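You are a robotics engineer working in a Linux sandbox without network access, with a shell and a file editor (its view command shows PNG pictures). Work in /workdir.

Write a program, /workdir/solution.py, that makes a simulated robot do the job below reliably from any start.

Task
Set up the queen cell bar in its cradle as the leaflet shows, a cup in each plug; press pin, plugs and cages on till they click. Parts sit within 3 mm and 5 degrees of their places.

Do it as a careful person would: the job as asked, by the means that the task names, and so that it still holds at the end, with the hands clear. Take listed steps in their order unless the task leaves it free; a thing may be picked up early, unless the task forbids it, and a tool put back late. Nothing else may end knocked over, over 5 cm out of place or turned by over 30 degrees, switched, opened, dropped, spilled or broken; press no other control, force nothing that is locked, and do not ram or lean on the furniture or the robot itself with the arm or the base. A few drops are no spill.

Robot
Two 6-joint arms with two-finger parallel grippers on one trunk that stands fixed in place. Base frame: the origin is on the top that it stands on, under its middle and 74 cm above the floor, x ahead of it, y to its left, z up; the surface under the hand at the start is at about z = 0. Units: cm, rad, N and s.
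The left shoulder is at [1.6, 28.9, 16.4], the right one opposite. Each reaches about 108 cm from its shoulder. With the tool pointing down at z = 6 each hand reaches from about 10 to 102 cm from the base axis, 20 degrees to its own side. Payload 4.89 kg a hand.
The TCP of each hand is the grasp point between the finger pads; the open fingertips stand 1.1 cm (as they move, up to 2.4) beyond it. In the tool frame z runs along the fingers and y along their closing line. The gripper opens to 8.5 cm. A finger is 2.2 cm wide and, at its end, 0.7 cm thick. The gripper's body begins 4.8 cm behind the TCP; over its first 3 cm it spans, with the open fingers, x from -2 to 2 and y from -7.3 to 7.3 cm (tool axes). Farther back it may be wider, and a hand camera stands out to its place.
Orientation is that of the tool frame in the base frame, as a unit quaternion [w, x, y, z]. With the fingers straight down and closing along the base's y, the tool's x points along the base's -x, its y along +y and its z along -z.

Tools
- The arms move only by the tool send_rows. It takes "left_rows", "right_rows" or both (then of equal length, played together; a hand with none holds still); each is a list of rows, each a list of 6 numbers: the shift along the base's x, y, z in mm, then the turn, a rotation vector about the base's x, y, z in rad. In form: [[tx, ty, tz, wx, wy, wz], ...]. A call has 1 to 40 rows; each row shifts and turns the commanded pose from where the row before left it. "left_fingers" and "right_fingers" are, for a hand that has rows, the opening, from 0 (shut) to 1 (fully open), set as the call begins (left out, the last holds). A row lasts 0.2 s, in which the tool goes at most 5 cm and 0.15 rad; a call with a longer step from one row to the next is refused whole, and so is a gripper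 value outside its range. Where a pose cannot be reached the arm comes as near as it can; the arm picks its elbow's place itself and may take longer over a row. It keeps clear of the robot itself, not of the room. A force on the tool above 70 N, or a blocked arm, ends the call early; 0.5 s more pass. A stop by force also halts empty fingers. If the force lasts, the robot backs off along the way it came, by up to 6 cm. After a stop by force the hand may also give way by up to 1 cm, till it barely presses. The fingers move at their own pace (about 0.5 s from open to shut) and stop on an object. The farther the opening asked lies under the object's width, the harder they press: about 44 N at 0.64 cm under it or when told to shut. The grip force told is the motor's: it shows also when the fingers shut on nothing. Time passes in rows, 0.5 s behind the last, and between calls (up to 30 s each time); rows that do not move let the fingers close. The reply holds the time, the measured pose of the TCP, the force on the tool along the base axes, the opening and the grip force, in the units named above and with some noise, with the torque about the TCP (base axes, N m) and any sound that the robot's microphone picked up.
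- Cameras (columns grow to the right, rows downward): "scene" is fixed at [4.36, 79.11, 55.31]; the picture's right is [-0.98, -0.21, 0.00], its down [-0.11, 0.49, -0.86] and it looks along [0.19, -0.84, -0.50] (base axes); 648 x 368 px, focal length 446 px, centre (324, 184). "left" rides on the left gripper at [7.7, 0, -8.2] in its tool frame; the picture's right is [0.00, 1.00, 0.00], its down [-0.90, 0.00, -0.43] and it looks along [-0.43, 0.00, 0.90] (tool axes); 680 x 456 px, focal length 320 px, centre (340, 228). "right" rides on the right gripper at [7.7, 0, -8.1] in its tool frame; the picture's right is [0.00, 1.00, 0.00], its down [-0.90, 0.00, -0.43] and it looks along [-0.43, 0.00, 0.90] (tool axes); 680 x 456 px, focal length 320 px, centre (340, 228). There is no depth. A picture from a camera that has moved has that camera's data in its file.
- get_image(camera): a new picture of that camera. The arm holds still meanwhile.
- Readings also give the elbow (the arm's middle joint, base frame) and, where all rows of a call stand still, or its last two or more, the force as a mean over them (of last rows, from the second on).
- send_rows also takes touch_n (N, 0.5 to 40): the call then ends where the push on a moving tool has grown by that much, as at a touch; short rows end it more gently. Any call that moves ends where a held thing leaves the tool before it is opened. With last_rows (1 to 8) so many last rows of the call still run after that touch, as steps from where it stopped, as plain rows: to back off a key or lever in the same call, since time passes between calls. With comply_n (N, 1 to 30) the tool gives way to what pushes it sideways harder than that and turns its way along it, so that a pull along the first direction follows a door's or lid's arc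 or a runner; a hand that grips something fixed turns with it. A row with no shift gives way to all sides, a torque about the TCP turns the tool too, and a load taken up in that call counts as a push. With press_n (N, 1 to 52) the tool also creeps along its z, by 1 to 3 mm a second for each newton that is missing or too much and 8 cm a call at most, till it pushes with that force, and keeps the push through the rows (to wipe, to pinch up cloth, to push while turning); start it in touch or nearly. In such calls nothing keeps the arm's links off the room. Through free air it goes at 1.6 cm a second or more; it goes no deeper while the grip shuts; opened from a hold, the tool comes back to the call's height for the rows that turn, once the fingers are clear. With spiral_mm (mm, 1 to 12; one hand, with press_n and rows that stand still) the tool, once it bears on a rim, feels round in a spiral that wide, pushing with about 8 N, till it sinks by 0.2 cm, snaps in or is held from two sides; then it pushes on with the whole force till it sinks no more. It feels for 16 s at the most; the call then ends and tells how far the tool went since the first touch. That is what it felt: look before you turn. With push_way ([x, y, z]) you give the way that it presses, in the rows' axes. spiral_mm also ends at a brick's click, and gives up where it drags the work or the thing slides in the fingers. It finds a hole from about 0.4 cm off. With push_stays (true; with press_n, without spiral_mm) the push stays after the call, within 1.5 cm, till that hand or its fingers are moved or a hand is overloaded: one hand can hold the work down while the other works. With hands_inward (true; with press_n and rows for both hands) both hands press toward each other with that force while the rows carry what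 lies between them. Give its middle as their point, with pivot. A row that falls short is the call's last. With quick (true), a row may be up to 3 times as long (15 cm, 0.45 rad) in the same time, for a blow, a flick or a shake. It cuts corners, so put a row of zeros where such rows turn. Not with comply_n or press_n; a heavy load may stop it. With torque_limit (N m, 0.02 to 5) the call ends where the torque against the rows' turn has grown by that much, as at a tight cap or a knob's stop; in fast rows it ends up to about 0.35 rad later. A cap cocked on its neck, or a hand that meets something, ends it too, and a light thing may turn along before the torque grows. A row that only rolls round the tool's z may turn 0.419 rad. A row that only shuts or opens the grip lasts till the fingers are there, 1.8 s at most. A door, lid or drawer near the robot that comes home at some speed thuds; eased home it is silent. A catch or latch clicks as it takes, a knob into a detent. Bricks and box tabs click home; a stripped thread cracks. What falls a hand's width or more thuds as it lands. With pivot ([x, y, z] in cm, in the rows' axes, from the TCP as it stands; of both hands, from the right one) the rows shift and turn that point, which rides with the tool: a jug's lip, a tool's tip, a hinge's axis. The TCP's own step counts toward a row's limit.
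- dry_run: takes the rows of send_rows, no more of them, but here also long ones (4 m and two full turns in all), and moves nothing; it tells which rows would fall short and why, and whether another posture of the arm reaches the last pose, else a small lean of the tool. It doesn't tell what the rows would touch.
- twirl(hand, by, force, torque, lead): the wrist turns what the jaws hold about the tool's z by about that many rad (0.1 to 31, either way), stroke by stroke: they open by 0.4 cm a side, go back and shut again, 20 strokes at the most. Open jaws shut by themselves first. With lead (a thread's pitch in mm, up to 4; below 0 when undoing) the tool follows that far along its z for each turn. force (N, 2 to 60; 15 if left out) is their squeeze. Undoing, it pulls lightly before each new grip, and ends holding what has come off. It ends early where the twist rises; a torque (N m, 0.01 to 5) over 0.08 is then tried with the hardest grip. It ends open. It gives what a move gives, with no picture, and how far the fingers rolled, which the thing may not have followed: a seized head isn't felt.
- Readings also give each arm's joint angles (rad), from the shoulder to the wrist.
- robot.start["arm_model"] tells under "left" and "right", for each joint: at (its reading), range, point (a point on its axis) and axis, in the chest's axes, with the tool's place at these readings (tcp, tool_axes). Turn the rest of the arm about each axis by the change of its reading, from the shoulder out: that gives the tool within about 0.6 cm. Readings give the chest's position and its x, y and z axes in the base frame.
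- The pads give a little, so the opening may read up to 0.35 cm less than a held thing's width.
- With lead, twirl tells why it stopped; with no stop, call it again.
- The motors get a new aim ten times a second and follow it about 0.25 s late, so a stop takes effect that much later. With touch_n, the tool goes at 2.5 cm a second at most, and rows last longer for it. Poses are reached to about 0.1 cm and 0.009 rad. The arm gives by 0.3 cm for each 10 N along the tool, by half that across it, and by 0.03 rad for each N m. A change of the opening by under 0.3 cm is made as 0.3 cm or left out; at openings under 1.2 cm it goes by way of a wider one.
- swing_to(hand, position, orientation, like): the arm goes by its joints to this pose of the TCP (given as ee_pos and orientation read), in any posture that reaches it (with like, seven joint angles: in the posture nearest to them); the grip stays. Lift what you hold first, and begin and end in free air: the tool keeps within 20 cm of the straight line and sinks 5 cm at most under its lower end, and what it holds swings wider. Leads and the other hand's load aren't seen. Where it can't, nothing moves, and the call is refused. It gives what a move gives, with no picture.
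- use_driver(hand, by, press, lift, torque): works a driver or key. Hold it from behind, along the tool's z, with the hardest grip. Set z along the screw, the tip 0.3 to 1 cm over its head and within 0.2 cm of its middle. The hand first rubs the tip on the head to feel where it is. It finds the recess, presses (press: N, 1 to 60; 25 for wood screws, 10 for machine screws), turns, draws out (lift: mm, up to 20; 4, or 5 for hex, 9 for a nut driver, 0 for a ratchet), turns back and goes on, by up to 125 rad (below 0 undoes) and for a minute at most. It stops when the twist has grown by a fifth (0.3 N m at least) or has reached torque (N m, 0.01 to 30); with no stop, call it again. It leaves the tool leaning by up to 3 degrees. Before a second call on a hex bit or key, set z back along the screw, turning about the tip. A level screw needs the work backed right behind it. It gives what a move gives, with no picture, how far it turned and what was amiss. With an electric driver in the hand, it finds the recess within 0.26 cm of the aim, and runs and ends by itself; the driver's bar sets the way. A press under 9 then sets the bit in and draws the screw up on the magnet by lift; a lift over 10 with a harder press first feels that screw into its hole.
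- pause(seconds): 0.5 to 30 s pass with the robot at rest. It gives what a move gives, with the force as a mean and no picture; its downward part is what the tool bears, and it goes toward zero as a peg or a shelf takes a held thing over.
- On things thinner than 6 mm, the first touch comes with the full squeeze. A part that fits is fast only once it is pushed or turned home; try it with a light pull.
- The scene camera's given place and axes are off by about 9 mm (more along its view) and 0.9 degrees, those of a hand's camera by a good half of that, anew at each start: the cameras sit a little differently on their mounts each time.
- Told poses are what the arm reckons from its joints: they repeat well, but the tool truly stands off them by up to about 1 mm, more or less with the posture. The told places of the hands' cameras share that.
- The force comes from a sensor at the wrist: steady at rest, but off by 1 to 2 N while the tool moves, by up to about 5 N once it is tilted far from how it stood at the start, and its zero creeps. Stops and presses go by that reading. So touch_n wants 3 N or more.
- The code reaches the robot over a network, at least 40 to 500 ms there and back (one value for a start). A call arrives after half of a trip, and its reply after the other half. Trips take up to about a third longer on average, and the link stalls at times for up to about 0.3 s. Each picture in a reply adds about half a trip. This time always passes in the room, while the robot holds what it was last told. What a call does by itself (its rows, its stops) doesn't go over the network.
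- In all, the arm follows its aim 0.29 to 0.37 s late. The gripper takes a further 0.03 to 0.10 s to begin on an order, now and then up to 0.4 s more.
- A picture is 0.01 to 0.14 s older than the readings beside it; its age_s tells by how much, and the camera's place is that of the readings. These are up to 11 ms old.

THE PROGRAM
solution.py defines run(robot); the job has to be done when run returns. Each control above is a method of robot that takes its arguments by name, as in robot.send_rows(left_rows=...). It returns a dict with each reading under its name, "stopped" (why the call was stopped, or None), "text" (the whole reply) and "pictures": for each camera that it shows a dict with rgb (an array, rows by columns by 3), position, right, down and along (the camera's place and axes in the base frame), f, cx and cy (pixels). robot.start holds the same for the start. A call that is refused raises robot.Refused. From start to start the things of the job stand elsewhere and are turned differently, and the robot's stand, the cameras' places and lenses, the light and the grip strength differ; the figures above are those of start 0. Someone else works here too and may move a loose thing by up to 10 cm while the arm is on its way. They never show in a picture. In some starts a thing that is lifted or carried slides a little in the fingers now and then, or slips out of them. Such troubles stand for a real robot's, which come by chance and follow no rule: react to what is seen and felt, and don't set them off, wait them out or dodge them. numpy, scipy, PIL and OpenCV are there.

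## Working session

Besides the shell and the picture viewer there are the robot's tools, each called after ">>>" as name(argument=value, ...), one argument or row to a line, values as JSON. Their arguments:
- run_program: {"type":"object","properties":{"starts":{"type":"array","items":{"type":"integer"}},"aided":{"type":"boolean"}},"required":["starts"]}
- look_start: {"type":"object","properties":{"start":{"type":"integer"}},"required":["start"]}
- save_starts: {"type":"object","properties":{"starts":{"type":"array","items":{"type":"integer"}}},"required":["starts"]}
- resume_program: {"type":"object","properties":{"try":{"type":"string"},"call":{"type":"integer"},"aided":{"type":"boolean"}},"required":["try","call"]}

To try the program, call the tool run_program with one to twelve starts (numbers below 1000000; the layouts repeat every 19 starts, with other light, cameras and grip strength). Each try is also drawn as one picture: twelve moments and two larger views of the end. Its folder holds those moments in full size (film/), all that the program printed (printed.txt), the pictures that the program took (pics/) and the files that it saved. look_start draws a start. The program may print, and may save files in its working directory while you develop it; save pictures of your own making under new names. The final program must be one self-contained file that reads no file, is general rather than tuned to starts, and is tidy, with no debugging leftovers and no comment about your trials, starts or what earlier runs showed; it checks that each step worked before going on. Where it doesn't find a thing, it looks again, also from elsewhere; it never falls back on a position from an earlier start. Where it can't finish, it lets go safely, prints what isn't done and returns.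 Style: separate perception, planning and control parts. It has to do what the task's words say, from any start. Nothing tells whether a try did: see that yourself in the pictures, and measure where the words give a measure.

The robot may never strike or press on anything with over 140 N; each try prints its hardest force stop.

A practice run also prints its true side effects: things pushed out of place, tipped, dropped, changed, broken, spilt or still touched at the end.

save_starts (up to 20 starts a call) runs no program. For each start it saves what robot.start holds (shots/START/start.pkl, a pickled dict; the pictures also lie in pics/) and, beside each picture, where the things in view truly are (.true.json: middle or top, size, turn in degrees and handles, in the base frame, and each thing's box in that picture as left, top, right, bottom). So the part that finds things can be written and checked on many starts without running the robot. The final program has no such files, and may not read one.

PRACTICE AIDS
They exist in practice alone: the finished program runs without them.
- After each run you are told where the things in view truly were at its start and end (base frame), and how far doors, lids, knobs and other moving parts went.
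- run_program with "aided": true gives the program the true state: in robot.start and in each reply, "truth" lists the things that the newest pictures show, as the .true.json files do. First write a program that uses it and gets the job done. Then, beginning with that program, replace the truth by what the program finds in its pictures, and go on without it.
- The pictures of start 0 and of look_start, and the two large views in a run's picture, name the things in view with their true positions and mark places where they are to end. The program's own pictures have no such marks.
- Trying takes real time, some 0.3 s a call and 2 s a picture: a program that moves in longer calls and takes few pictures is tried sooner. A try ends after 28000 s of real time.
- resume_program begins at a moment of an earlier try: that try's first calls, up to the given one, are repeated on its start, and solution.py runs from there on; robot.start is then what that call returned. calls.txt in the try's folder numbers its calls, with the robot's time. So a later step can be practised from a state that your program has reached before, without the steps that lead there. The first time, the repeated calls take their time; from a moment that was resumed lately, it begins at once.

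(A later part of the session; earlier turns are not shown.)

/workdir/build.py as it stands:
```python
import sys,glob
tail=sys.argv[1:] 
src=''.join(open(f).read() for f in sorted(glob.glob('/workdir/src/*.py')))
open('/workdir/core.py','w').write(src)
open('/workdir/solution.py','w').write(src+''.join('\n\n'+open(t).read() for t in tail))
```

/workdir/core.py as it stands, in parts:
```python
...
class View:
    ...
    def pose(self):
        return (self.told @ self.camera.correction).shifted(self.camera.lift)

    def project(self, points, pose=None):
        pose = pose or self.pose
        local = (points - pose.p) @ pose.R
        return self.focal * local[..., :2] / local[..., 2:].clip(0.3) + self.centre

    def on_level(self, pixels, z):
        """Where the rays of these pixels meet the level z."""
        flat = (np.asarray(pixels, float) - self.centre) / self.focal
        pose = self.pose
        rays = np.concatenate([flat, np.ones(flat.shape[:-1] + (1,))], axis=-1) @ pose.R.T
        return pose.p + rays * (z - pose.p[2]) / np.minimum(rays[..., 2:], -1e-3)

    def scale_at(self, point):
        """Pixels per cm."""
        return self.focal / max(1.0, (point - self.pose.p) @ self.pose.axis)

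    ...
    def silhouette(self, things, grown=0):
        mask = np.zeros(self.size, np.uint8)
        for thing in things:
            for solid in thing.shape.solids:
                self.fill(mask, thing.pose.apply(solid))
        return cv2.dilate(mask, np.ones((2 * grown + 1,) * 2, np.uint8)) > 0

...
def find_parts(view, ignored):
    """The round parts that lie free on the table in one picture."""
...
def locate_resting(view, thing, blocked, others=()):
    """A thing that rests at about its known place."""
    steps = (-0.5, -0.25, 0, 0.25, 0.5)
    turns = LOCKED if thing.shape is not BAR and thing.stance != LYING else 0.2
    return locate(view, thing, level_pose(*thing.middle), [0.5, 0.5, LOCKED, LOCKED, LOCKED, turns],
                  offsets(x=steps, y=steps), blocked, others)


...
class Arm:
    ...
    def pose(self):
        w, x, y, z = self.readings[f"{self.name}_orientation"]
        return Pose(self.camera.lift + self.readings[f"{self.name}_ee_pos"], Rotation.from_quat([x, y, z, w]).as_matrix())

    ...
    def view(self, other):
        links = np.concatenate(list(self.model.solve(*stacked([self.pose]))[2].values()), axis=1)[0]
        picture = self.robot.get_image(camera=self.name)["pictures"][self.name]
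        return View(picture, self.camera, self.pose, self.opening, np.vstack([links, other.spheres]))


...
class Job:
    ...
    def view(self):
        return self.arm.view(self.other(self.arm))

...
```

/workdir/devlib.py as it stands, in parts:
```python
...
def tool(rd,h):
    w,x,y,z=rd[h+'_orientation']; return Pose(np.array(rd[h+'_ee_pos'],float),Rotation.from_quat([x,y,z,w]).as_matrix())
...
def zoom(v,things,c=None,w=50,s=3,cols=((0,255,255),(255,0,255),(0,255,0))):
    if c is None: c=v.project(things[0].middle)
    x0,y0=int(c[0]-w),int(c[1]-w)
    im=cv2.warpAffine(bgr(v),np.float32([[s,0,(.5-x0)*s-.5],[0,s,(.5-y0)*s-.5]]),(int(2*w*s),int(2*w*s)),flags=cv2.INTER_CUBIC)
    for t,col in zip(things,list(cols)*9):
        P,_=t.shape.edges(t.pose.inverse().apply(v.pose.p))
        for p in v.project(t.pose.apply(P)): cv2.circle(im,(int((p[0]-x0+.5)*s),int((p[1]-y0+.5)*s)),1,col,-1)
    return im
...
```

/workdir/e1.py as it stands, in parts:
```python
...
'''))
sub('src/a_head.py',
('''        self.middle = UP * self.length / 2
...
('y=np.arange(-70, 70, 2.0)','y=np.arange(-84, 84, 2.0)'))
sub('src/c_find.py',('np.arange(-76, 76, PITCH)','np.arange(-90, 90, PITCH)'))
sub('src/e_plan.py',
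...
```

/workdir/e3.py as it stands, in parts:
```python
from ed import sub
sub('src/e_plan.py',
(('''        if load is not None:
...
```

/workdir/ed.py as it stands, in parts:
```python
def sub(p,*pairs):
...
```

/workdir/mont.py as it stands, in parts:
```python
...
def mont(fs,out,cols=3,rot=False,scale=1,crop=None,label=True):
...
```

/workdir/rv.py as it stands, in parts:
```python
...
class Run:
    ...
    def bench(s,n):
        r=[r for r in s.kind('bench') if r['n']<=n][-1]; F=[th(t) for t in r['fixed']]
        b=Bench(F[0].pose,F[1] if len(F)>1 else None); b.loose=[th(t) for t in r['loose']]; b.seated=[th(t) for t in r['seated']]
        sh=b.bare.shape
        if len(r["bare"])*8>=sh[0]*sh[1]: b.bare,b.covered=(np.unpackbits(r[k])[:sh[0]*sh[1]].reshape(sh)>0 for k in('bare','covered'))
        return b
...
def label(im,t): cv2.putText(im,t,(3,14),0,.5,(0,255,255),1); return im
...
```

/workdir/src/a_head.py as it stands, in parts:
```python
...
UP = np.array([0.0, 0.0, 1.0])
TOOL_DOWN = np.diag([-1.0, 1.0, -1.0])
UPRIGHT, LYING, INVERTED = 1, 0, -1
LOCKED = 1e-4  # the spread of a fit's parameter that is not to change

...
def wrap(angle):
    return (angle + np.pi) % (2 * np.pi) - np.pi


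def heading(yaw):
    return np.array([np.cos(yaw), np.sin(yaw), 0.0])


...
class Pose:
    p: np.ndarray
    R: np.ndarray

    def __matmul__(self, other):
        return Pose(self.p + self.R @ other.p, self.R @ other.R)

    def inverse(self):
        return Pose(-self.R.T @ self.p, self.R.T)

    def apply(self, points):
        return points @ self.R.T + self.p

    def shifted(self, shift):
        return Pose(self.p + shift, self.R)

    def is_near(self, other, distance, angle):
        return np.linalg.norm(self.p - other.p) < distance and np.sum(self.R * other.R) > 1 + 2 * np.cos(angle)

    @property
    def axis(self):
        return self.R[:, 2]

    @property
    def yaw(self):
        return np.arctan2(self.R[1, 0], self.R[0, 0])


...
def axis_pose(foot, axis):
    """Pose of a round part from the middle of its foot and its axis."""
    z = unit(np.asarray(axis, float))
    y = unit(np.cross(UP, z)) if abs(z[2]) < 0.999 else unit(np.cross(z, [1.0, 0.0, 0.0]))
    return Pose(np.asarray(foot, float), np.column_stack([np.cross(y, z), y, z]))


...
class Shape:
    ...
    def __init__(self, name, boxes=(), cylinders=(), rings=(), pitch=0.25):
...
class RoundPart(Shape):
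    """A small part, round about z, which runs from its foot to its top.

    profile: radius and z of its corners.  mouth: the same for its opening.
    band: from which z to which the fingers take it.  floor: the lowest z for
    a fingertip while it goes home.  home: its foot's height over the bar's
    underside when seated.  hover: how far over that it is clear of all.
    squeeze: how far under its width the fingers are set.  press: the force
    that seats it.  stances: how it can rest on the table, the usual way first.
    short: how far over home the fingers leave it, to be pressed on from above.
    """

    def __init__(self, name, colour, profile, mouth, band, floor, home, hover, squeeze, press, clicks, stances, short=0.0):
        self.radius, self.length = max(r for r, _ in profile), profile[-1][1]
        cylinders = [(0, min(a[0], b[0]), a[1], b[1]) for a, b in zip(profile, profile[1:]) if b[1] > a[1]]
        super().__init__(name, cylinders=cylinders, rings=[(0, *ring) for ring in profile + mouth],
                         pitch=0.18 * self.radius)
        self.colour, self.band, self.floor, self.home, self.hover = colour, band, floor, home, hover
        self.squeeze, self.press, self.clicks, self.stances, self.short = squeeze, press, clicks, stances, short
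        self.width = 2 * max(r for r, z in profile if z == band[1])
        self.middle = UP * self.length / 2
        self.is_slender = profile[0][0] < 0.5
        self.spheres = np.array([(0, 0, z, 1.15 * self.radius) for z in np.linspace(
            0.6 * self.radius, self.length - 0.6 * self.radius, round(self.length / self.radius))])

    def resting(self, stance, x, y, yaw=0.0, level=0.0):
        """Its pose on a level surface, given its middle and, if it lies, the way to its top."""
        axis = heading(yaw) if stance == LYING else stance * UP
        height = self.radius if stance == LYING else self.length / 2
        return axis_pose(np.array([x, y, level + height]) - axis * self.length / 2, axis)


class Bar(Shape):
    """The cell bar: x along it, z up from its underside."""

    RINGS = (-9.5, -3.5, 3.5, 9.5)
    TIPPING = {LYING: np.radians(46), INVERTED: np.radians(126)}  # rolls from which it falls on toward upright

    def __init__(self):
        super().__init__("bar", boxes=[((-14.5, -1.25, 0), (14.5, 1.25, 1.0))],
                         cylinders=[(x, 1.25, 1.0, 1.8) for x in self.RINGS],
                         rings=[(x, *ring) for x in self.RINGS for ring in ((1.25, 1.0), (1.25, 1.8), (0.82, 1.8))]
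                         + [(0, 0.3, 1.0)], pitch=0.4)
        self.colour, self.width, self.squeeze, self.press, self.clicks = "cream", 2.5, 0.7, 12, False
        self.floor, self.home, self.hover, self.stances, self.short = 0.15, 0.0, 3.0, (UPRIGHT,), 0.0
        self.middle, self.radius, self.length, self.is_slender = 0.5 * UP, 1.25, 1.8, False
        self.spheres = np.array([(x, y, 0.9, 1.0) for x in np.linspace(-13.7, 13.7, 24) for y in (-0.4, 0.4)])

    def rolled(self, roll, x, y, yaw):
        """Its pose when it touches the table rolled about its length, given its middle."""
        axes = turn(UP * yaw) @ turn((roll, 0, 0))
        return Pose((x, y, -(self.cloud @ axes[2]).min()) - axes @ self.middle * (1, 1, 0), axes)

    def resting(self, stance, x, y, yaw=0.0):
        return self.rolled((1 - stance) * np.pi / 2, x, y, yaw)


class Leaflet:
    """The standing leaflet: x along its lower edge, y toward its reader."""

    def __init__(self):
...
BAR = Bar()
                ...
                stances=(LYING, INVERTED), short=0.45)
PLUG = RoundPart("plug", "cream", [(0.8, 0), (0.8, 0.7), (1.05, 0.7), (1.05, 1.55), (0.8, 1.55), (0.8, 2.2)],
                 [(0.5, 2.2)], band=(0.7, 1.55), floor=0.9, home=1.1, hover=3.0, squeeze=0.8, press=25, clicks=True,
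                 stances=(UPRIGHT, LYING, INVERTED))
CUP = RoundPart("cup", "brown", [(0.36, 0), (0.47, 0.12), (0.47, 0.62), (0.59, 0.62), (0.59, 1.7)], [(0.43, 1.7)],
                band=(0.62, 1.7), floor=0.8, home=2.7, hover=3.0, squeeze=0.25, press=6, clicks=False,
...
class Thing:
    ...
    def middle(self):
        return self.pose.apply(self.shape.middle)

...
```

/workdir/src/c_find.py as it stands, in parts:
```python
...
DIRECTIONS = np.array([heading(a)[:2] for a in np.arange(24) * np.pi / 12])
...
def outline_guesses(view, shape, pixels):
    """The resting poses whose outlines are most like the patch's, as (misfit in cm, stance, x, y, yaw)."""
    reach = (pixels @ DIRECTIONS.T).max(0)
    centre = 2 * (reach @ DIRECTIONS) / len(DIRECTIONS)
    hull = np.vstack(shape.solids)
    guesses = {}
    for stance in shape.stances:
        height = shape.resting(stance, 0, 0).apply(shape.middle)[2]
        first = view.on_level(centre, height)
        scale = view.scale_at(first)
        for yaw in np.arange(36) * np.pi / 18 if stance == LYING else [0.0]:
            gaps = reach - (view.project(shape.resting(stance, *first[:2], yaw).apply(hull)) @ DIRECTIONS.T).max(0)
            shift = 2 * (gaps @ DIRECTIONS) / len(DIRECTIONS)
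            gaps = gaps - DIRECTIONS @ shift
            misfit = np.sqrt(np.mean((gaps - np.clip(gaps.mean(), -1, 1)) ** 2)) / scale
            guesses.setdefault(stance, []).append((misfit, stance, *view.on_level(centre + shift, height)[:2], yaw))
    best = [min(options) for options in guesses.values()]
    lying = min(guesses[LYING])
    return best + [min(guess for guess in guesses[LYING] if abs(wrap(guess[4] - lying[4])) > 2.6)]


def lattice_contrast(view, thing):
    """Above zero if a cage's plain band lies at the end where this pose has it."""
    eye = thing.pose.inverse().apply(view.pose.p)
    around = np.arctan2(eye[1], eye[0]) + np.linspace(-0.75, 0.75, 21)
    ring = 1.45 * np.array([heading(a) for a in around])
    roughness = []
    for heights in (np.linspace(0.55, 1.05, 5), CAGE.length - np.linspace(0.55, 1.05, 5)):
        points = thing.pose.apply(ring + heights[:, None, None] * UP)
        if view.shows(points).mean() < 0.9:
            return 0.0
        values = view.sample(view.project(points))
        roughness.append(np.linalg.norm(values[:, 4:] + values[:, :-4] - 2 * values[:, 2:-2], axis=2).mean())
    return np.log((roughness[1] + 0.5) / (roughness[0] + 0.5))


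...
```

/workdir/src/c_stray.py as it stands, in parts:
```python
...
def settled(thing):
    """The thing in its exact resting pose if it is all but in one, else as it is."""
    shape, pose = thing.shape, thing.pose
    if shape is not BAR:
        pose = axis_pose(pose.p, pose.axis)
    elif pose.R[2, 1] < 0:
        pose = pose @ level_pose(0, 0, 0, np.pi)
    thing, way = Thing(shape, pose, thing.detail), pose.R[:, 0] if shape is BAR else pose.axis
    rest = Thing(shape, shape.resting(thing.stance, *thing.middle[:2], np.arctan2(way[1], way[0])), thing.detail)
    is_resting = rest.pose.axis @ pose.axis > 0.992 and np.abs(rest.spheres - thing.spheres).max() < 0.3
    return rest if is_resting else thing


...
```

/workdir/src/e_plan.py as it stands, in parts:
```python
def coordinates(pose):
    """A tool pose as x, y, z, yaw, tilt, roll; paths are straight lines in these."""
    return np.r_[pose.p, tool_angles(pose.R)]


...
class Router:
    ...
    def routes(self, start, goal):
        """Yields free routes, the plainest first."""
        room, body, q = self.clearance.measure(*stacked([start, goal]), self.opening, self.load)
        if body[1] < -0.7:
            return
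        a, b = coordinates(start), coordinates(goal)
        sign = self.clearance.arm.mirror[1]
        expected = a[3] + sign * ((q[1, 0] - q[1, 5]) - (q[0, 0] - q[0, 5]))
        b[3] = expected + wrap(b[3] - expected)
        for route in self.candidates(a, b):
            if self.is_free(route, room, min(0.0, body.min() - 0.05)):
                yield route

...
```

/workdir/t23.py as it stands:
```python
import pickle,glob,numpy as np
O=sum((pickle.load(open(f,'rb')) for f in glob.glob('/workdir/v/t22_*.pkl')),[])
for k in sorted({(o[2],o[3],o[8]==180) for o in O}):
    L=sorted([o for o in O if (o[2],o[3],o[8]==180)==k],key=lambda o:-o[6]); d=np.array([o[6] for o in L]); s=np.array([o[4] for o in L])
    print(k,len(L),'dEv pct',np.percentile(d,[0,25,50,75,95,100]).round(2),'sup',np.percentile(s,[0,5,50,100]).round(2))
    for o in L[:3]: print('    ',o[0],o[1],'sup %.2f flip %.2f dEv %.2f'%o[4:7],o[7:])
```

```bash
cd /workdir && for f in $(grep -l "press_on.*clicked=False" runs/02[345]*/log.txt); do for n in $(grep -n "press_on.*clicked=False" $f | cut -d: -f1); do echo "== $f $n"; sed -n "$((n-28)),${n}p" $f | grep -v "touch_n" | cut -c1-230 | tail -12; done; done
```

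```text
== runs/025_start22/log.txt 245
  locate_resting #81 cup off [ 0.16  0.21 -0.    0.   -0.    0.  ] sup 0.68 ev 1.78 st -1 0.1s err [ 0.15  0.22 -0.05] true [24.9, 21.4, 0.9] yaw -162.0 tilt 0 
    send 844.1 right {'right_fingers': 0.10941176470588235} -> [24.92, 21.49, 3.18] F [-0.3, -0.7, -0.1] w 1.21 18.3 {} 
    send 850.2 right {'right_fingers': 0.3152941176470588} -> [32.6, -8.39, 11.5] F [-0.3, -0.1, -0.2] w 2.68 0.0 {} 
    send 852.0 right {'right_fingers': 0.10941176470588235} -> [32.6, -8.39, 11.5] F [-0.2, 0.0, -0.3] w 0.97 0.0 {} 
SETBACK 852.0 #81 the arm was held up on its way
FALLEN cup [32.56 -8.44  9.17] #81
    send 857.2 right {'right_fingers': 1.0} -> [37.33, -5.71, 14.31] F [-0.8, -1.3, -1.1] w 8.51 0.1 {} 
  find_anyhow cup [82, 83, 84] 12s [32.58 -8.46  6.13] axis [0.01 0.   1.  ] err [ 0.08  0.04 -0.07] true [32.5, -8.5, 6.2] yaw 174.0 tilt 0
  search_round cup [32.56 -8.44  9.17] 3 5 -> True #84 ['[32.58 -8.46  6.13] st 1 err [ 0.08  0.04 -0.07] true [32.5, -8.5, 6.2] yaw 174.0 tilt 0']
    send 882.6 right {'right_fingers': 0.0} -> [30.16, -6.63, 15.19] F [-0.2, -0.4, 0.1] w 0.0 32.4 {} 
    send 894.9 right {'press_n': 5.9, 'push_way': [0, 0, -1]} -> [32.55, -8.49, 9.38] F [-1.7, -0.9, 6.0] w 0.0 29.9 {} 
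  press_on h=0.06 clicked=False
== runs/025_start22/log.txt 338
  search_round cage [32.69 -8.43 19.79] 3 5 -> True #106 ['[46.61 -5.4   1.5 ] st 0 err [0.01 0.1  0.1 ] true [46.6, -5.5, 1.4] yaw -163.0 tilt 91']
  bar seen [107, 108, 109] off [ 0.02 -0.06 -0.02 -0.01 -0.   -0.  ] sup 0.74 in=True rise 0.00 err [ 0.1   0.05 -0.02] true [32.5, -5.0, 3.5] yaw -90.0 tilt 0
check_bar True #109
  locate_seated #110 cup off [-0.   -0.    0.38 -0.   -0.    0.  ] sup 0.53 ev 0.59 st 1 0.0s err [-0.05  0.14  0.23] true [32.6, -8.6, 6.3] yaw 169.0 tilt 16 
  locate_seated #111 cup off [-0.04  0.   -0.18  0.   -0.02  0.  ] sup 0.44 ev 0.08 st 1 0.0s err [-0.05  0.08 -0.33] true [32.6, -8.6, 6.3] yaw 169.0 tilt 16 
  locate_seated #112 cup off [-0.03  0.    0.41 -0.   -0.01 -0.  ] sup 0.45 ev 0.11 st 1 0.0s err [-0.05  0.1   0.26] true [32.6, -8.6, 6.3] yaw 169.0 tilt 16 
  locate_seated #113 cup off [-0.01 -0.01  0.05  0.   -0.    0.  ] sup 0.76 ev 1.87 st 1 0.0s err [ 0.05  0.02 -0.  ] true [32.5, -1.5, 6.2] yaw 105.0 tilt 0 
  locate_seated #114 cup off [-0.02 -0.03  0.    0.01 -0.01  0.  ] sup 0.76 ev 1.97 st 1 0.0s err [ 0.07  0.01 -0.05] true [32.5, 4.5, 6.2] yaw -44.0 tilt 0 
check_cups 2 #114
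    send 1157.3 left {'left_fingers': 0.0} -> [33.52, -8.51, 14.71] F [2.0, -0.7, -0.7] w 0.0 30.8 {} 
    send 1169.3 left {'press_n': 6.0, 'push_way': [0, 0, -1]} -> [32.56, -8.49, 9.41] F [0.2, 0.8, 5.2] w 0.0 29.2 {} 
  press_on h=0.09 clicked=False
== runs/025_start32/log.txt 150
  locate_held #50 plug off [ 0.05  0.    0.   -0.   -0.03  0.  ] sup 0.42 ev -0.03 st 1 0.1s err [-0.03 -0.02 -0.06] true [37.5, -6.5, 7.8] yaw 12.0 tilt 180 GUESS err [-0.02 -0.03 -0.01] 
    send 503.7 right {'press_n': 24.4, 'push_way': [0, 0, -1], 'spiral_mm': 3} -> [37.49, -6.59, 7.05] F [-0.3, 0.4, 1.5] w 2.07 38.1 {'the right tool went since the first touch': [-0.07, -0.06, -0.6]} stopped in row 3 (right hand
    send 505.9 right {'press_n': 24.4, 'push_way': [0, 0, -1]} -> [37.52, -6.57, 7.04] F [-4.5, -2.7, 24.1] w 2.07 37.7 {} 
    send 508.2 right {'press_n': 31.9, 'push_way': [0, 0, -1]} -> [37.55, -6.56, 7.01] F [-6.8, -4.0, 31.9] w 2.07 37.8 {} 
  press_home plug ok=True h=0.05 clicked=False lateral [ 0.04 -0.03]
    send 510.5 right {'right_fingers': 0.4} -> [37.55, -6.55, 7.01] F [0.4, 0.2, -0.2] w 3.44 0.0 {} 
  locate_seated #51 plug off [ 0.01 -0.02  0.01  0.01 -0.   -0.  ] sup 0.59 ev 0.79 st 1 0.0s err [-0.08 -0.03 -0.09] true [37.6, -6.5, 4.9] yaw 12.0 tilt 180 
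    send 513.9 right {'right_fingers': 0.0} -> [37.54, -6.56, 11.91] F [1.4, 0.6, -0.2] w 0.0 28.0 {} 
    send 525.6 right {'press_n': 24.3, 'push_way': [0, 0, -1]} -> [37.62, -6.52, 8.36] F [-5.1, -3.7, 24.2] w 0.0 27.6 {} 
    send 527.9 right {'press_n': 33.3, 'push_way': [0, 0, -1]} -> [37.62, -6.49, 8.35] F [-7.2, -4.9, 34.1] w 0.0 28.1 {} 
    send 530.1 right {'press_n': 41.3, 'push_way': [0, 0, -1]} -> [37.61, -6.48, 8.32] F [-7.9, -2.9, 41.4] w 0.0 27.8 {} 
  press_on h=0.08 clicked=False
== runs/025_start5/log.txt 210
  locate_resting #54 cup off [ 0.17  0.15 -0.    0.   -0.    0.  ] sup 0.63 ev 1.43 st -1 0.1s err [ 0.22  0.16 -0.05] true [41.5, 5.1, 0.9] yaw -69.0 tilt 0 
    send 776.5 right {'right_fingers': 0.10941176470588235} -> [41.46, 5.11, 3.12] F [0.2, -0.2, 0.3] w 1.2 21.0 {} 
    send 782.0 right {'right_fingers': 0.3152941176470588} -> [32.44, -14.37, 11.38] F [0.9, 0.1, -0.3] w 2.68 0.0 {} 
    send 783.9 right {'right_fingers': 0.10941176470588235} -> [32.44, -14.37, 11.38] F [0.9, 0.3, -0.4] w 0.96 0.1 {} 
SETBACK 783.9 #54 the arm was held up on its way
FALLEN cup [ 32.53 -14.38   9.11] #54
    send 789.7 right {'right_fingers': 1.0} -> [37.32, -11.67, 14.44] F [0.7, 0.2, -1.6] w 8.52 0.0 {} 
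  find_anyhow cup [55, 56, 57] 11s [ 32.53 -14.47   6.17] axis [ 0.01 -0.    1.  ] err [ 0.03  0.03 -0.03] true [32.5, -14.5, 6.2] yaw -88.0 tilt 0
  search_round cup [ 32.53 -14.38   9.11] 4 5 -> True #57 ['[ 32.53 -14.47   6.17] st 1 err [ 0.03  0.03 -0.03] true [32.5, -14.5, 6.2] yaw -88.0 tilt 0']
    send 815.5 right {'right_fingers': 0.0} -> [30.24, -12.59, 15.08] F [0.6, -0.7, -0.4] w 0.0 31.3 {} 
    send 828.3 right {'press_n': 5.5, 'push_way': [0, 0, -1]} -> [32.58, -14.49, 9.36] F [-0.4, -0.7, 5.7] w 0.0 33.8 {} 
  press_on h=0.02 clicked=False
```

```bash
cd /workdir && cp -r src src_025 && cat > p26.py <<'EOF'
from ed import sub
sub('src/e_plan.py',("""            return
        a, b = coordinates(start)""","""            return
        room, body = np.nan_to_num([room, body], neginf=0.0)  # the hand may stand at the very edge of its range
        a, b = coordinates(start)"""))
sub('src/a_head.py',
("""UPRIGHT, LYING, INVERTED = 1, 0, -1
""","""UPRIGHT, LYING, INVERTED = 1, 0, -1  # stances, by the upward share of a thing's axis
"""),
("""    that seats it.  stances: how it can rest on the table, the usual way first.
    short: how far over home the fingers leave it, to be pressed on from above.
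""","""    that seats it.  stances: how it can rest on the table, the usual way first.
    leans: further rests, aslant on two rims, that only a fall brings about.
    short: how far over home the fingers leave it, to be pressed on from above.
"""),
("""    def __init__(self, name, colour, profile, mouth, band, floor, home, hover, squeeze, press, clicks, stances, short=0.0):
""","""    def __init__(self, name, colour, profile, mouth, band, floor, home, hover, squeeze, press, clicks, stances,
                 leans=(), short=0.0):
        self.profile, self.rests = np.array(profile), stances + leans
"""),
(("    def resting(self, stance, x, y, yaw=0.0, level=0.0):","\n\nclass Bar"),
'''    def resting(self, stance, x, y, yaw=0.0):
        """Its pose on the table, given its middle and the bearing of its top."""
        level = np.sqrt(1 - stance ** 2)
        axis = level * heading(yaw) + stance * UP
        height = ((self.profile - (0, self.length / 2)) @ (level, -stance)).max()
        return axis_pose(np.array([x, y, height]) - axis * self.length / 2, axis)
'''),
("""self.floor, self.home, self.hover, self.stances, self.short = 0.15, 0.0, 3.0, (UPRIGHT,), 0.0
""","""self.floor, self.home, self.hover, self.short = 0.15, 0.0, 3.0, 0.0
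        self.stances, self.rests = (UPRIGHT,), (UPRIGHT, LYING, INVERTED)
"""),
("""PLUG = RoundPart("plug", "cream", [(0.8, 0), (0.8, 0.7), (1.05, 0.7), (1.05, 1.55), (0.8, 1.55), (0.8, 2.2)],
                 [(0.5, 2.2)], band=(0.7, 1.55), floor=0.9, home=1.1, hover=3.0, squeeze=0.8, press=25, clicks=True,
                 stances=(UPRIGHT, LYING, INVERTED))""",
"""PLUG = RoundPart("plug", "cream",
                 [(0.68, 0), (0.8, 0.12), (0.8, 0.7), (1.05, 0.7), (1.05, 1.55), (0.8, 1.55), (0.8, 2.2)],
                 [(0.5, 2.2)], band=(0.7, 1.55), floor=0.9, home=1.1, hover=3.0, squeeze=0.8, press=25, clicks=True,
                 stances=(UPRIGHT, LYING, INVERTED), leans=(0.41, -0.41))"""),
("""    @property
    def is_usual(self):
        return self.stance == self.shape.stances[0]
""","""    @property
    def is_usual(self):
        return self.stance == self.shape.stances[0]

    @property
    def is_overturned(self):
        return self.stance == INVERTED or self.shape is BAR and self.stance == LYING
"""))
sub('src/c_find.py',
(("    guesses = {}\n    for stance in shape.stances:","\n\ndef lattice_contrast"),
'''    best = []
    for stance in shape.rests:
        height = shape.resting(stance, 0, 0).apply(shape.middle)[2]
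        first = view.on_level(centre, height)
        guesses = []
        for yaw in np.arange(36) * np.pi / 18 if abs(stance) < 1 else [0.0]:
            gaps = reach - (view.project(shape.resting(stance, *first[:2], yaw).apply(hull)) @ DIRECTIONS.T).max(0)
            shift = 2 * (gaps @ DIRECTIONS) / len(DIRECTIONS)
            gaps = gaps - DIRECTIONS @ shift
            misfit = np.sqrt(np.mean((gaps - np.clip(gaps.mean(), -1, 1)) ** 2)) / view.scale_at(first)
            guesses.append((misfit, stance, *view.on_level(centre + shift, height)[:2], yaw))
        opposite = [guess for guess in guesses if abs(wrap(guess[4] - min(guesses)[4])) > 2.6]
        best += [min(some) for some in (guesses, opposite) if some]
    return best
'''))
sub('src/c_stray.py',
("""    rest = Thing(shape, shape.resting(thing.stance, *thing.middle[:2], np.arctan2(way[1], way[0])), thing.detail)
""","""    stance = min(shape.rests, key=lambda stance: abs(stance - pose.axis[2]))
    rest = Thing(shape, shape.resting(stance, *thing.middle[:2], np.arctan2(way[1], way[0])), thing.detail)
"""))
EOF
python p26.py && python build.py && cat devlib.py | head -60; grep -n "level=" src/*.py; ls v/t22*
```

```text
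import pickle,glob,sys,time,json,os
sys.path.insert(0,'/workdir')
from core import *
from mont import mont
np.set_printoptions(suppress=True,linewidth=170,precision=3)
ST=pickle.load(open('/workdir/shots/0/start.pkl','rb'))
KIN={h:Kinematics(ST['arm_model'][h],ST['chest position']) for h in('left','right')}
def tool(rd,h):
    w,x,y,z=rd[h+'_orientation']; return Pose(np.array(rd[h+'_ee_pos'],float),Rotation.from_quat([x,y,z,w]).as_matrix())
def mkview(s,cams):
    h=s['hand']; o='left' if h=='right' else 'right'; rd=s['read']; t=tool(rd,h)
    sph=np.vstack([np.concatenate(list(KIN[h].solve(*stacked([t]))[2].values()),1)[0],KIN[o].spheres(tool(rd,o),rd[o+'_opening'])])
    v=View(s['pic'],cams[h],t,min(8.5,max(0,rd[h+'_opening'])),sph); v.rgb=s['pic']['rgb']; v.tag=s.get('tag'); v.hand=h; v.truth=s.get('truth'); return v
def load(d):
    cams={h:Camera() for h in KIN}
    return [mkview(s,cams) for s in pickle.load(open(d+'/shots.pkl','rb'))],cams
def bgr(v): return v.rgb[:,:,::-1].copy()
def outline(im,m,col):
    cv2.drawContours(im,cv2.findContours(m.astype(np.uint8),cv2.RETR_LIST,cv2.CHAIN_APPROX_NONE)[0],-1,col,1); return im
def classes(v):
    im=np.zeros(v.size+(3,),np.uint8)
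    for k,c in dict(table=(90,110,60),blue=(255,0,0),orange=(0,140,255),brown=(20,40,130),cream=(200,240,255),dark=(0,0,0)).items(): im[v.colours[k]]=c
    return outline(im,v.blocked,(255,0,255))
def zoom(v,things,c=None,w=50,s=3,cols=((0,255,255),(255,0,255),(0,255,0))):
    if c is None: c=v.project(things[0].middle)
    x0,y0=int(c[0]-w),int(c[1]-w)
    im=cv2.warpAffine(bgr(v),np.float32([[s,0,(.5-x0)*s-.5],[0,s,(.5-y0)*s-.5]]),(int(2*w*s),int(2*w*s)),flags=cv2.INTER_CUBIC)
    for t,col in zip(things,list(cols)*9):
        P,_=t.shape.edges(t.pose.inverse().apply(v.pose.p))
        for p in v.project(t.pose.apply(P)): cv2.circle(im,(int((p[0]-x0+.5)*s),int((p[1]-y0+.5)*s)),1,col,-1)
    return im
_=0
NAMES={'cell bar':BAR,'cell cup':CUP,'cup plug':PLUG,'queen cage':CAGE,'year pin':PIN}
def setup(d):
    V,cams=load(d); S=[v for v in V if v.tag=='survey']; c=find_cradle(S); ps=[]
    for h in cams: ps.append(calibrate([v for v in V if v.tag=='cal' and v.hand==h],c)[0])
    c=level_pose(*(ps[0].p+ps[1].p)/2,(ps[0].yaw+ps[1].yaw)/2)
    return V,S,cams,c
v/t22_018.pkl
v/t22_021.pkl
```

```bash
cd /workdir && grep -h "plug" runs/02[2345]*/log.txt | grep -E "tilt (6[0-9]|7[0-9]|8[0-9]|9[0-9]|1[0-9][0-9])" -H | head -0; for f in runs/02[2345]*/log.txt; do grep -H -E "plug.*tilt ([2-9][0-9]|1[0-9][0-9])" $f | grep -v PLAN | cut -c6-210; done
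```

```text
025_start21/log.txt:  search_round plug [ 37.34 -14.52   7.8 ] 4 5 -> True #33 ['[ 48.91 -12.79   1.1 ] st 1 err [ 0.01 -0.09 -0.  ] true [48.9, -12.7, 1.1] yaw -9.0 tilt 65']
025_start21/log.txt:  locate_resting #41 plug off [-0.2  -0.01 -0.   -0.   -0.    0.  ] sup 0.32 ev -0.53 st 1 0.1s err [-0.19 -0.1  -0.  ] true [48.9, -12.7, 1.1] yaw -9.0 tilt 65 
025_start21/log.txt:  locate_resting #41 plug off [-0.2  -0.01 -0.   -0.   -0.    0.  ] sup 0.37 ev -0.25 st -1 0.1s err [-0.19 -0.1  -0.  ] true [48.9, -12.7, 1.1] yaw -9.0 tilt 65 
025_start21/log.txt:  search_round plug [ 48.91 -12.79   1.1 ] 2 5 -> True #43 ['[ 48.88 -12.74   1.05] st 0 err [-0.02 -0.04 -0.05] true [48.9, -12.7, 1.1] yaw -9.0 tilt 65']
025_start21/log.txt:  locate_resting #46 plug off [ 0.05  0.28  0.   -0.    0.   -0.18] sup 0.41 ev -0.07 st 0 0.1s err [ 0.03  0.24 -0.05] true [48.9, -12.7, 1.1] yaw -9.0 tilt 65 
025_start21/log.txt:  locate_resting #46 plug off [ 0.03  0.23  0.   -0.    0.   -0.18] sup 0.46 ev 0.15 st 0 0.1s err [ 0.02  0.2  -0.05] true [48.9, -12.7, 1.1] yaw -9.0 tilt 65 
025_start21/log.txt:  search_round plug [ 48.88 -12.74   1.05] 1 5 -> True #49 ['[ 48.99 -12.73   1.05] st 0 err [ 0.09 -0.03 -0.05] true [48.9, -12.7, 1.1] yaw -9.0 tilt 65']
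025_start21/log.txt:  locate_resting #50 plug off [ 0.02  0.   -0.    0.   -0.    0.04] sup 0.49 ev 0.30 st 0 0.1s err [-0.08 -0.23 -0.05] true [48.9, -12.7, 1.1] yaw -9.0 tilt 65 
025_start21/log.txt:  locate_resting #50 plug off [ 0.04  0.05 -0.    0.   -0.    0.04] sup 0.50 ev 0.32 st 0 0.1s err [-0.06 -0.18 -0.05] true [48.9, -12.7, 1.1] yaw -9.0 tilt 65 
025_start21/log.txt:  find_anyhow plug [51, 52, 53] 3s [ 48.94 -12.7    1.15] axis [-0.28 -0.86 -0.42] err [0.04 0.   0.05] true [48.9, -12.7, 1.1] yaw -9.0 tilt 65
025_start21/log.txt:  search_round plug [ 48.99 -12.73   1.05] 1 5 -> True #53 ['[ 48.94 -12.7    1.15] st 0 err [0.04 0.   0.05] true [48.9, -12.7, 1.1] yaw -9.0 tilt 65']
025_start21/log.txt:  locate_resting #54 plug off [-0.  0. -0.  0. -0.  0.] sup 0.67 ev 1.34 st 0 0.1s err [-0.   -0.01  0.05] true [48.9, -12.7, 1.1] yaw -9.0 tilt 65 
025_start21/log.txt:  locate_resting #54 plug off [-0.02 -0.07 -0.    0.   -0.    0.  ] sup 0.74 ev 1.47 st 0 0.1s err [-0.02 -0.08  0.05] true [48.9, -12.7, 1.1] yaw -9.0 tilt 65 
025_start21/log.txt:  locate_resting #55 plug off [-0.  0. -0.  0. -0.  0.] sup 0.74 ev 1.58 st 0 0.1s err [0.03 0.02 0.05] true [48.9, -12.7, 1.1] yaw -9.0 tilt 65 
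025_start21/log.txt:  locate_resting #55 plug off [ 0.01  0.02 -0.    0.   -0.   -0.  ] sup 0.71 ev 1.24 st 0 0.1s err [0.04 0.04 0.05] true [48.9, -12.7, 1.1] yaw -9.0 tilt 65 
025_start22/log.txt:  search_round plug [34.14  1.84  7.47] 2 5 -> True #54 ['[45.98  7.99  1.05] st 0 err [ 0.18  0.09 -0.05] true [45.8, 7.9, 1.1] yaw 131.0 tilt 65']
025_start22/log.txt:  locate_resting #60 plug off [ 0. -0. -0. -0. -0.  0.] sup 0.48 ev 0.23 st 0 0.1s err [ 0.26  0.07 -0.05] true [45.8, 7.9, 1.1] yaw 131.0 tilt 65 
025_start22/log.txt:  locate_resting #60 plug off [ 0.01 -0.   -0.   -0.   -0.    0.01] sup 0.45 ev 0.12 st 0 0.1s err [ 0.26  0.07 -0.05] true [45.8, 7.9, 1.1] yaw 131.0 tilt 65 
025_start22/log.txt:  search_round plug [45.87  8.06  1.05] 1 5 -> True #61 ['[45.93  7.97  1.1 ] st 1 err [ 0.13  0.07 -0.  ] true [45.8, 7.9, 1.1] yaw 131.0 tilt 65']
025_start22/log.txt:  locate_resting #62 plug off [-0.09 -0.03  0.    0.   -0.   -0.  ] sup 0.37 ev -0.29 st 1 0.1s err [0.04 0.04 0.  ] true [45.8, 7.9, 1.1] yaw 131.0 tilt 65 
025_start22/log.txt:  locate_resting #62 plug off [-0.08 -0.03  0.    0.   -0.   -0.  ] sup 0.42 ev -0.03 st -1 0.1s err [0.05 0.04 0.  ] true [45.8, 7.9, 1.1] yaw 131.0 tilt 65 
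025_start22/log.txt:  find_anyhow plug [63, 64, 65] 3s [45.92  7.93  1.1 ] axis [ 0.89 -0.07  0.44] err [0.12 0.03 0.  ] true [45.8, 7.9, 1.1] yaw 131.0 tilt 65
025_start22/log.txt:  search_round plug [45.93  7.97  1.1 ] 1 5 -> True #65 ['[45.92  7.93  1.1 ] st 0 err [0.12 0.03 0.  ] true [45.8, 7.9, 1.1] yaw 131.0 tilt 65']
025_start22/log.txt:  locate_resting #66 plug off [-0.02  0.04 -0.   -0.   -0.    0.01] sup 0.71 ev 1.38 st 0 0.1s err [0.1  0.06 0.  ] true [45.8, 7.9, 1.1] yaw 131.0 tilt 65 
025_start22/log.txt:  locate_resting #66 plug off [ 0.03  0.04 -0.   -0.   -0.    0.01] sup 0.67 ev 1.33 st 0 0.1s err [0.15 0.06 0.  ] true [45.8, 7.9, 1.1] yaw 131.0 tilt 65 
025_start22/log.txt:  search_round plug [15.99 19.98  4.06] 1 5 -> True #67 ['[14.89 21.23  1.05] st 0 err [-0.01  0.03 -0.05] true [14.9, 21.2, 1.1] yaw 74.0 tilt 65']
025_start22/log.txt:  locate_resting #68 plug off [-0.03  0.03  0.   -0.   -0.   -0.  ] sup 0.43 ev 0.02 st 0 0.1s err [-0.19  0.19 -0.05] true [14.9, 21.2, 1.1] yaw 74.0 tilt 65 
025_start22/log.txt:  locate_resting #68 plug off [-0.18  0.17  0.    0.    0.    0.  ] sup 0.42 ev -0.05 st 0 0.1s err [-0.34  0.33 -0.05] true [14.9, 21.2, 1.1] yaw 74.0 tilt 65 
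025_start22/log.txt:  search_round plug [14.89 21.23  1.05] 1 5 -> True #71 ['[14.92 21.24  1.1 ] st 1 err [ 0.02  0.04 -0.  ] true [14.9, 21.2, 1.1] yaw 74.0 tilt 65']
025_start22/log.txt:  locate_resting #72 plug off [-0.27  0.31 -0.   -0.   -0.    0.  ] sup 0.39 ev -0.20 st 1 0.1s err [-0.25  0.35 -0.  ] true [14.9, 21.2, 1.1] yaw 74.0 tilt 65 
025_start22/log.txt:  locate_resting #72 plug off [-0.07  0.04  0.    0.    0.   -0.  ] sup 0.39 ev -0.16 st -1 0.1s err [-0.05  0.08  0.  ] true [14.9, 21.2, 1.1] yaw 74.0 tilt 65 
025_start22/log.txt:  find_anyhow plug [73, 74, 75] 2s [14.88 21.26  1.13] axis [-0.62  0.64  0.45] err [-0.02  0.06  0.03] true [14.9, 21.2, 1.1] yaw 74.0 tilt 65
025_start22/log.txt:  search_round plug [14.92 21.24  1.1 ] 1 5 -> True #75 ['[14.88 21.26  1.13] st 0 err [-0.02  0.06  0.03] true [14.9, 21.2, 1.1] yaw 74.0 tilt 65']
025_start22/log.txt:  locate_resting #76 plug off [-0. -0. -0. -0. -0. -0.] sup 0.68 ev 1.31 st 0 0.1s err [-0.02  0.1   0.03] true [14.9, 21.2, 1.1] yaw 74.0 tilt 65 
025_start22/log.txt:  locate_resting #76 plug off [-0.01  0.01 -0.   -0.   -0.    0.  ] sup 0.65 ev 1.00 st 0 0.1s err [-0.03  0.11  0.03] true [14.9, 21.2, 1.1] yaw 74.0 tilt 65 
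025_start32/log.txt:  search_round plug [34.25 -5.39  7.12] 2 5 -> True #45 ['[17.77  1.76  1.1 ] st 1 err [ 0.07 -0.04 -0.  ] true [17.7, 1.8, 1.1] yaw -33.0 tilt 180']
025_start32/log.txt:  locate_resting #49 plug off [-0.  0. -0.  0. -0.  0.] sup 0.69 ev 1.27 st 1 0.1s err [-0.01 -0.03 -0.  ] true [17.7, 1.8, 1.1] yaw -33.0 tilt 180 
025_start32/log.txt:  locate_resting #49 plug off [ 0.01  0.02 -0.    0.   -0.    0.  ] sup 0.75 ev 1.35 st -1 0.1s err [ 0.   -0.01 -0.  ] true [17.7, 1.8, 1.1] yaw -33.0 tilt 180 
025_start32/log.txt:  locate_held #50 plug off [ 0.05  0.    0.   -0.   -0.03  0.  ] sup 0.42 ev -0.03 st 1 0.1s err [-0.03 -0.02 -0.06] true [37.5, -6.5, 7.8] yaw 12.0 tilt 180 GUESS err [-0.02 -0.03 -0.0
025_start32/log.txt:  locate_seated #51 plug off [ 0.01 -0.02  0.01  0.01 -0.   -0.  ] sup 0.59 ev 0.79 st 1 0.0s err [-0.08 -0.03 -0.09] true [37.6, -6.5, 4.9] yaw 12.0 tilt 180 
```

```bash
cd /workdir && cat > t25.py <<'EOF'
from rv import *
ims=[]
for d,ns in (('025_start21',(41,46,50,54,55)),('025_start22',(60,62,66,68,72,76)),('025_start32',(49,38,))):
    R=Run(d)
    for n in ns:
        v=R.view(n); b=R.bench(n); hidden=v.blocked|v.silhouette(b.fixed+b.seated,2)
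        T=[x for x in v.truth if x['name']=='cup plug' and x['centre'][2]<2]; x=min(T,key=lambda x:np.linalg.norm(x['centre']-v.tool.p))
        F=[t for t in find_parts(v,hidden) if np.linalg.norm(t.middle-x['centre'])<1]
        if not F: print(d,n,'none'); ims.append(label(zoom(v,[],v.project(np.array(x['centre'])),50,3.6),f'{n}')); continue
        t=F[0]; s=locate_resting(v,t,v.blocked); f=locate_resting(v,t.flipped,v.blocked)
        print(d,n,'tilt',x['tilt'],t.shape.name,t.pose.axis,'err',s.thing.middle-x['centre'],'sup %.2f ev %.2f | flip sup %.2f ev %.2f'%(s.support,s.evidence,f.support,f.evidence))
        ims.append(label(zoom(v,[s.thing],w=50,s=3.6),f'{n}'))
mont(ims,'v/m.jpg',5)
EOF
python t25.py
```

```text
025_start21 41 tilt 65 plug [0.282 0.867 0.41 ] err [ 0.022 -0.028  0.031] sup 0.78 ev 2.29 | flip sup 0.74 ev 1.98
025_start21 46 tilt 65 plug [0.263 0.873 0.41 ] err [-0.011 -0.018  0.031] sup 0.75 ev 2.10 | flip sup 0.66 ev 1.59
025_start21 50 tilt 65 plug [0.281 0.868 0.41 ] err [-0.001 -0.003  0.031] sup 0.79 ev 2.03 | flip sup 0.64 ev 1.29
025_start21 54 tilt 65 plug [0.27  0.871 0.41 ] err [-0.013 -0.056  0.031] sup 0.79 ev 2.30 | flip sup 0.67 ev 1.62
025_start21 55 tilt 65 plug [0.279 0.868 0.41 ] err [ 0.028 -0.001  0.031] sup 0.77 ev 2.02 | flip sup 0.67 ev 1.55
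025_start22 60 tilt 65 plug [-0.911  0.052 -0.41 ] err [0.078 0.053 0.081] sup 0.72 ev 1.72 | flip sup 0.74 ev 1.52
025_start22 62 tilt 65 plug [ 0.911 -0.052  0.41 ] err [0.072 0.072 0.031] sup 0.75 ev 1.58 | flip sup 0.71 ev 1.61
025_start22 66 tilt 65 plug [ 0.91  -0.055  0.41 ] err [0.048 0.067 0.031] sup 0.71 ev 1.84 | flip sup 0.66 ev 1.61
025_start22 68 tilt 65 plug [-0.647  0.643  0.41 ] err [ 0.    -0.004  0.031] sup 0.73 ev 1.97 | flip sup 0.65 ev 1.53
025_start22 72 tilt 65 plug [-0.634  0.656  0.41 ] err [-0.003  0.049  0.031] sup 0.73 ev 1.91 | flip sup 0.68 ev 1.60
025_start22 76 tilt 65 plug [-0.635  0.655  0.41 ] err [-0.003  0.084  0.031] sup 0.72 ev 1.78 | flip sup 0.64 ev 1.34
025_start32 49 tilt 180 plug [0. 0. 1.] err [-0.009 -0.032 -0.   ] sup 0.68 ev 1.41 | flip sup 0.77 ev 2.10
025_start32 38 none
```

View /workdir/v/m.jpg

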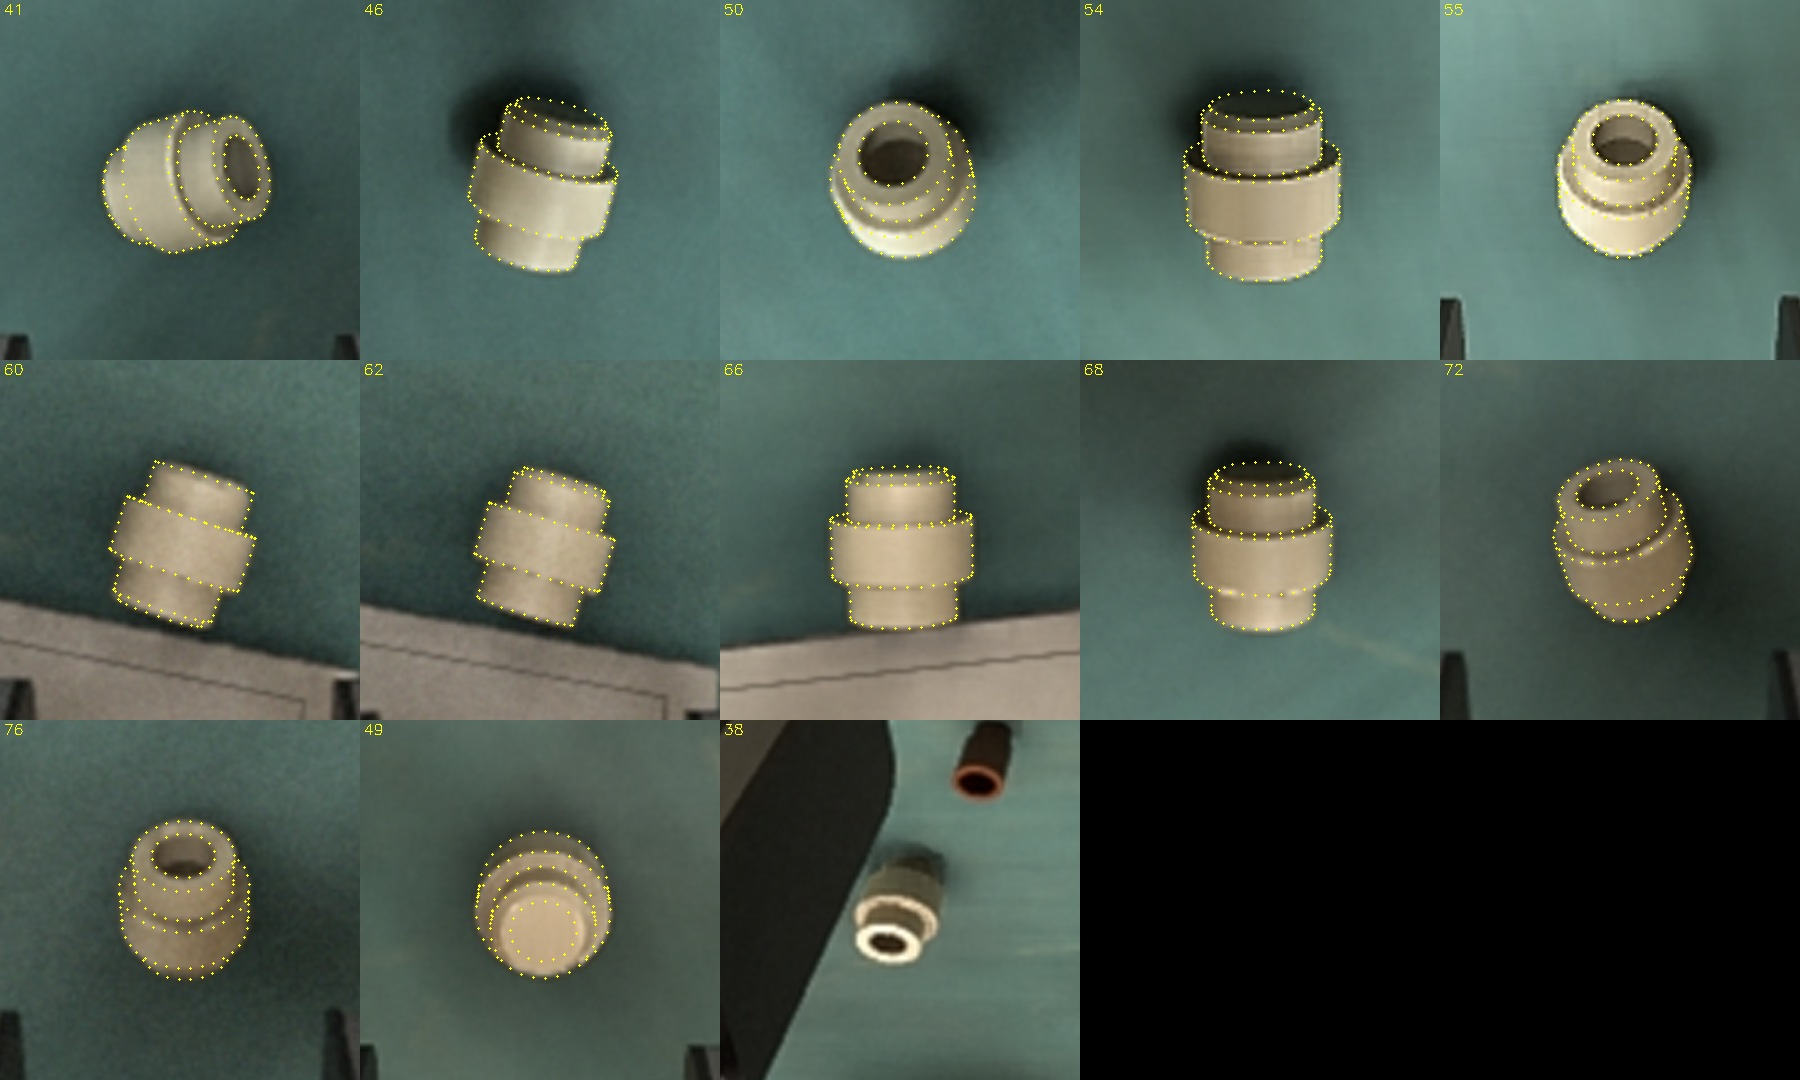

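```bash
cd /workdir && sed -i 's/leans=(0.41, -0.41)/leans=(0.41,)/' src/a_head.py && python build.py && rm v/t22_*.pkl && (timeout 550 python t22.py 024 & timeout 550 python t22.py 021 018; wait) ; python t23.py
```

```text
('cage', 0, False) 123 dEv pct [-7.78 -6.82 -6.26 -4.97 -1.03  0.42] sup [0.57 0.62 0.7  0.76]
     021_start12 53 sup 0.74 flip 0.55 dEv 0.42 (np.float64(0.12), 91)
     024_start12 53 sup 0.74 flip 0.55 dEv 0.30 (np.float64(0.13), 91)
     018_start12 52 sup 0.75 flip 0.57 dEv 0.12 (np.float64(0.12), 91)
('cage', 1, False) 1 dEv pct [-4.61 -4.61 -4.61 -4.61 -4.61 -4.61] sup [0.71 0.71 0.71 0.71]
     018_start12 72 sup 0.71 flip 0.48 dEv -4.61 (np.float64(0.1), 0)
('cup', 0, False) 1 dEv pct [-0.99 -0.99 -0.99 -0.99 -0.99 -0.99] sup [0.67 0.67 0.67 0.67]
     024_start33 53 sup 0.67 flip 0.49 dEv -0.99 (np.float64(0.03), 90)
('cup', 1, False) 105 dEv pct [-0.92 -0.79 -0.72 -0.6  -0.2   0.33] sup [0.65 0.76 0.84 0.91]
     024_start24 52 sup 0.89 flip 0.77 dEv 0.33 (np.float64(0.03), 0)
     018_start12 49 sup 0.69 flip 0.63 dEv 0.31 (np.float64(0.04), 0)
     018_start11 47 sup 0.90 flip 0.73 dEv -0.02 (np.float64(0.04), 0)
('cup', 1, True) 7 dEv pct [0.49 0.56 0.56 0.66 0.69 0.7 ] sup [0.57 0.57 0.58 0.6 ]
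     024_start33 58 sup 0.60 flip 0.66 dEv 0.70 (np.float64(0.2), 180)
     024_start33 70 sup 0.57 flip 0.63 dEv 0.67 (np.float64(0.17), 180)
     024_start33 94 sup 0.57 flip 0.63 dEv 0.65 (np.float64(0.17), 180)
('pin', -1, True) 1 dEv pct [-1.76 -1.76 -1.76 -1.76 -1.76 -1.76] sup [0.76 0.76 0.76 0.76]
     021_start21 61 sup 0.76 flip 0.59 dEv -1.76 (np.float64(0.01), 180)
('pin', 0, False) 47 dEv pct [-4.04 -2.29 -2.08 -1.85 -1.61 -0.84] sup [0.63 0.66 0.76 0.83]
     024_start25 23 sup 0.65 flip 0.57 dEv -0.84 (np.float64(0.03), 90)
     018_start6 24 sup 0.74 flip 0.63 dEv -1.24 (np.float64(0.04), 90)
     021_start17 23 sup 0.80 flip 0.61 dEv -1.60 (np.float64(0.07), 90)
('plug', 1, False) 106 dEv pct [-1.13 -0.95 -0.91 -0.84 -0.77 -0.69] sup [0.66 0.73 0.82 0.91]
     018_start12 34 sup 0.87 flip 0.71 dEv -0.69 (np.float64(0.14), 0)
     021_start12 34 sup 0.87 flip 0.70 dEv -0.73 (np.float64(0.15), 0)
     024_start24 37 sup 0.87 flip 0.71 dEv -0.75 (np.float64(0.07), 0)
```

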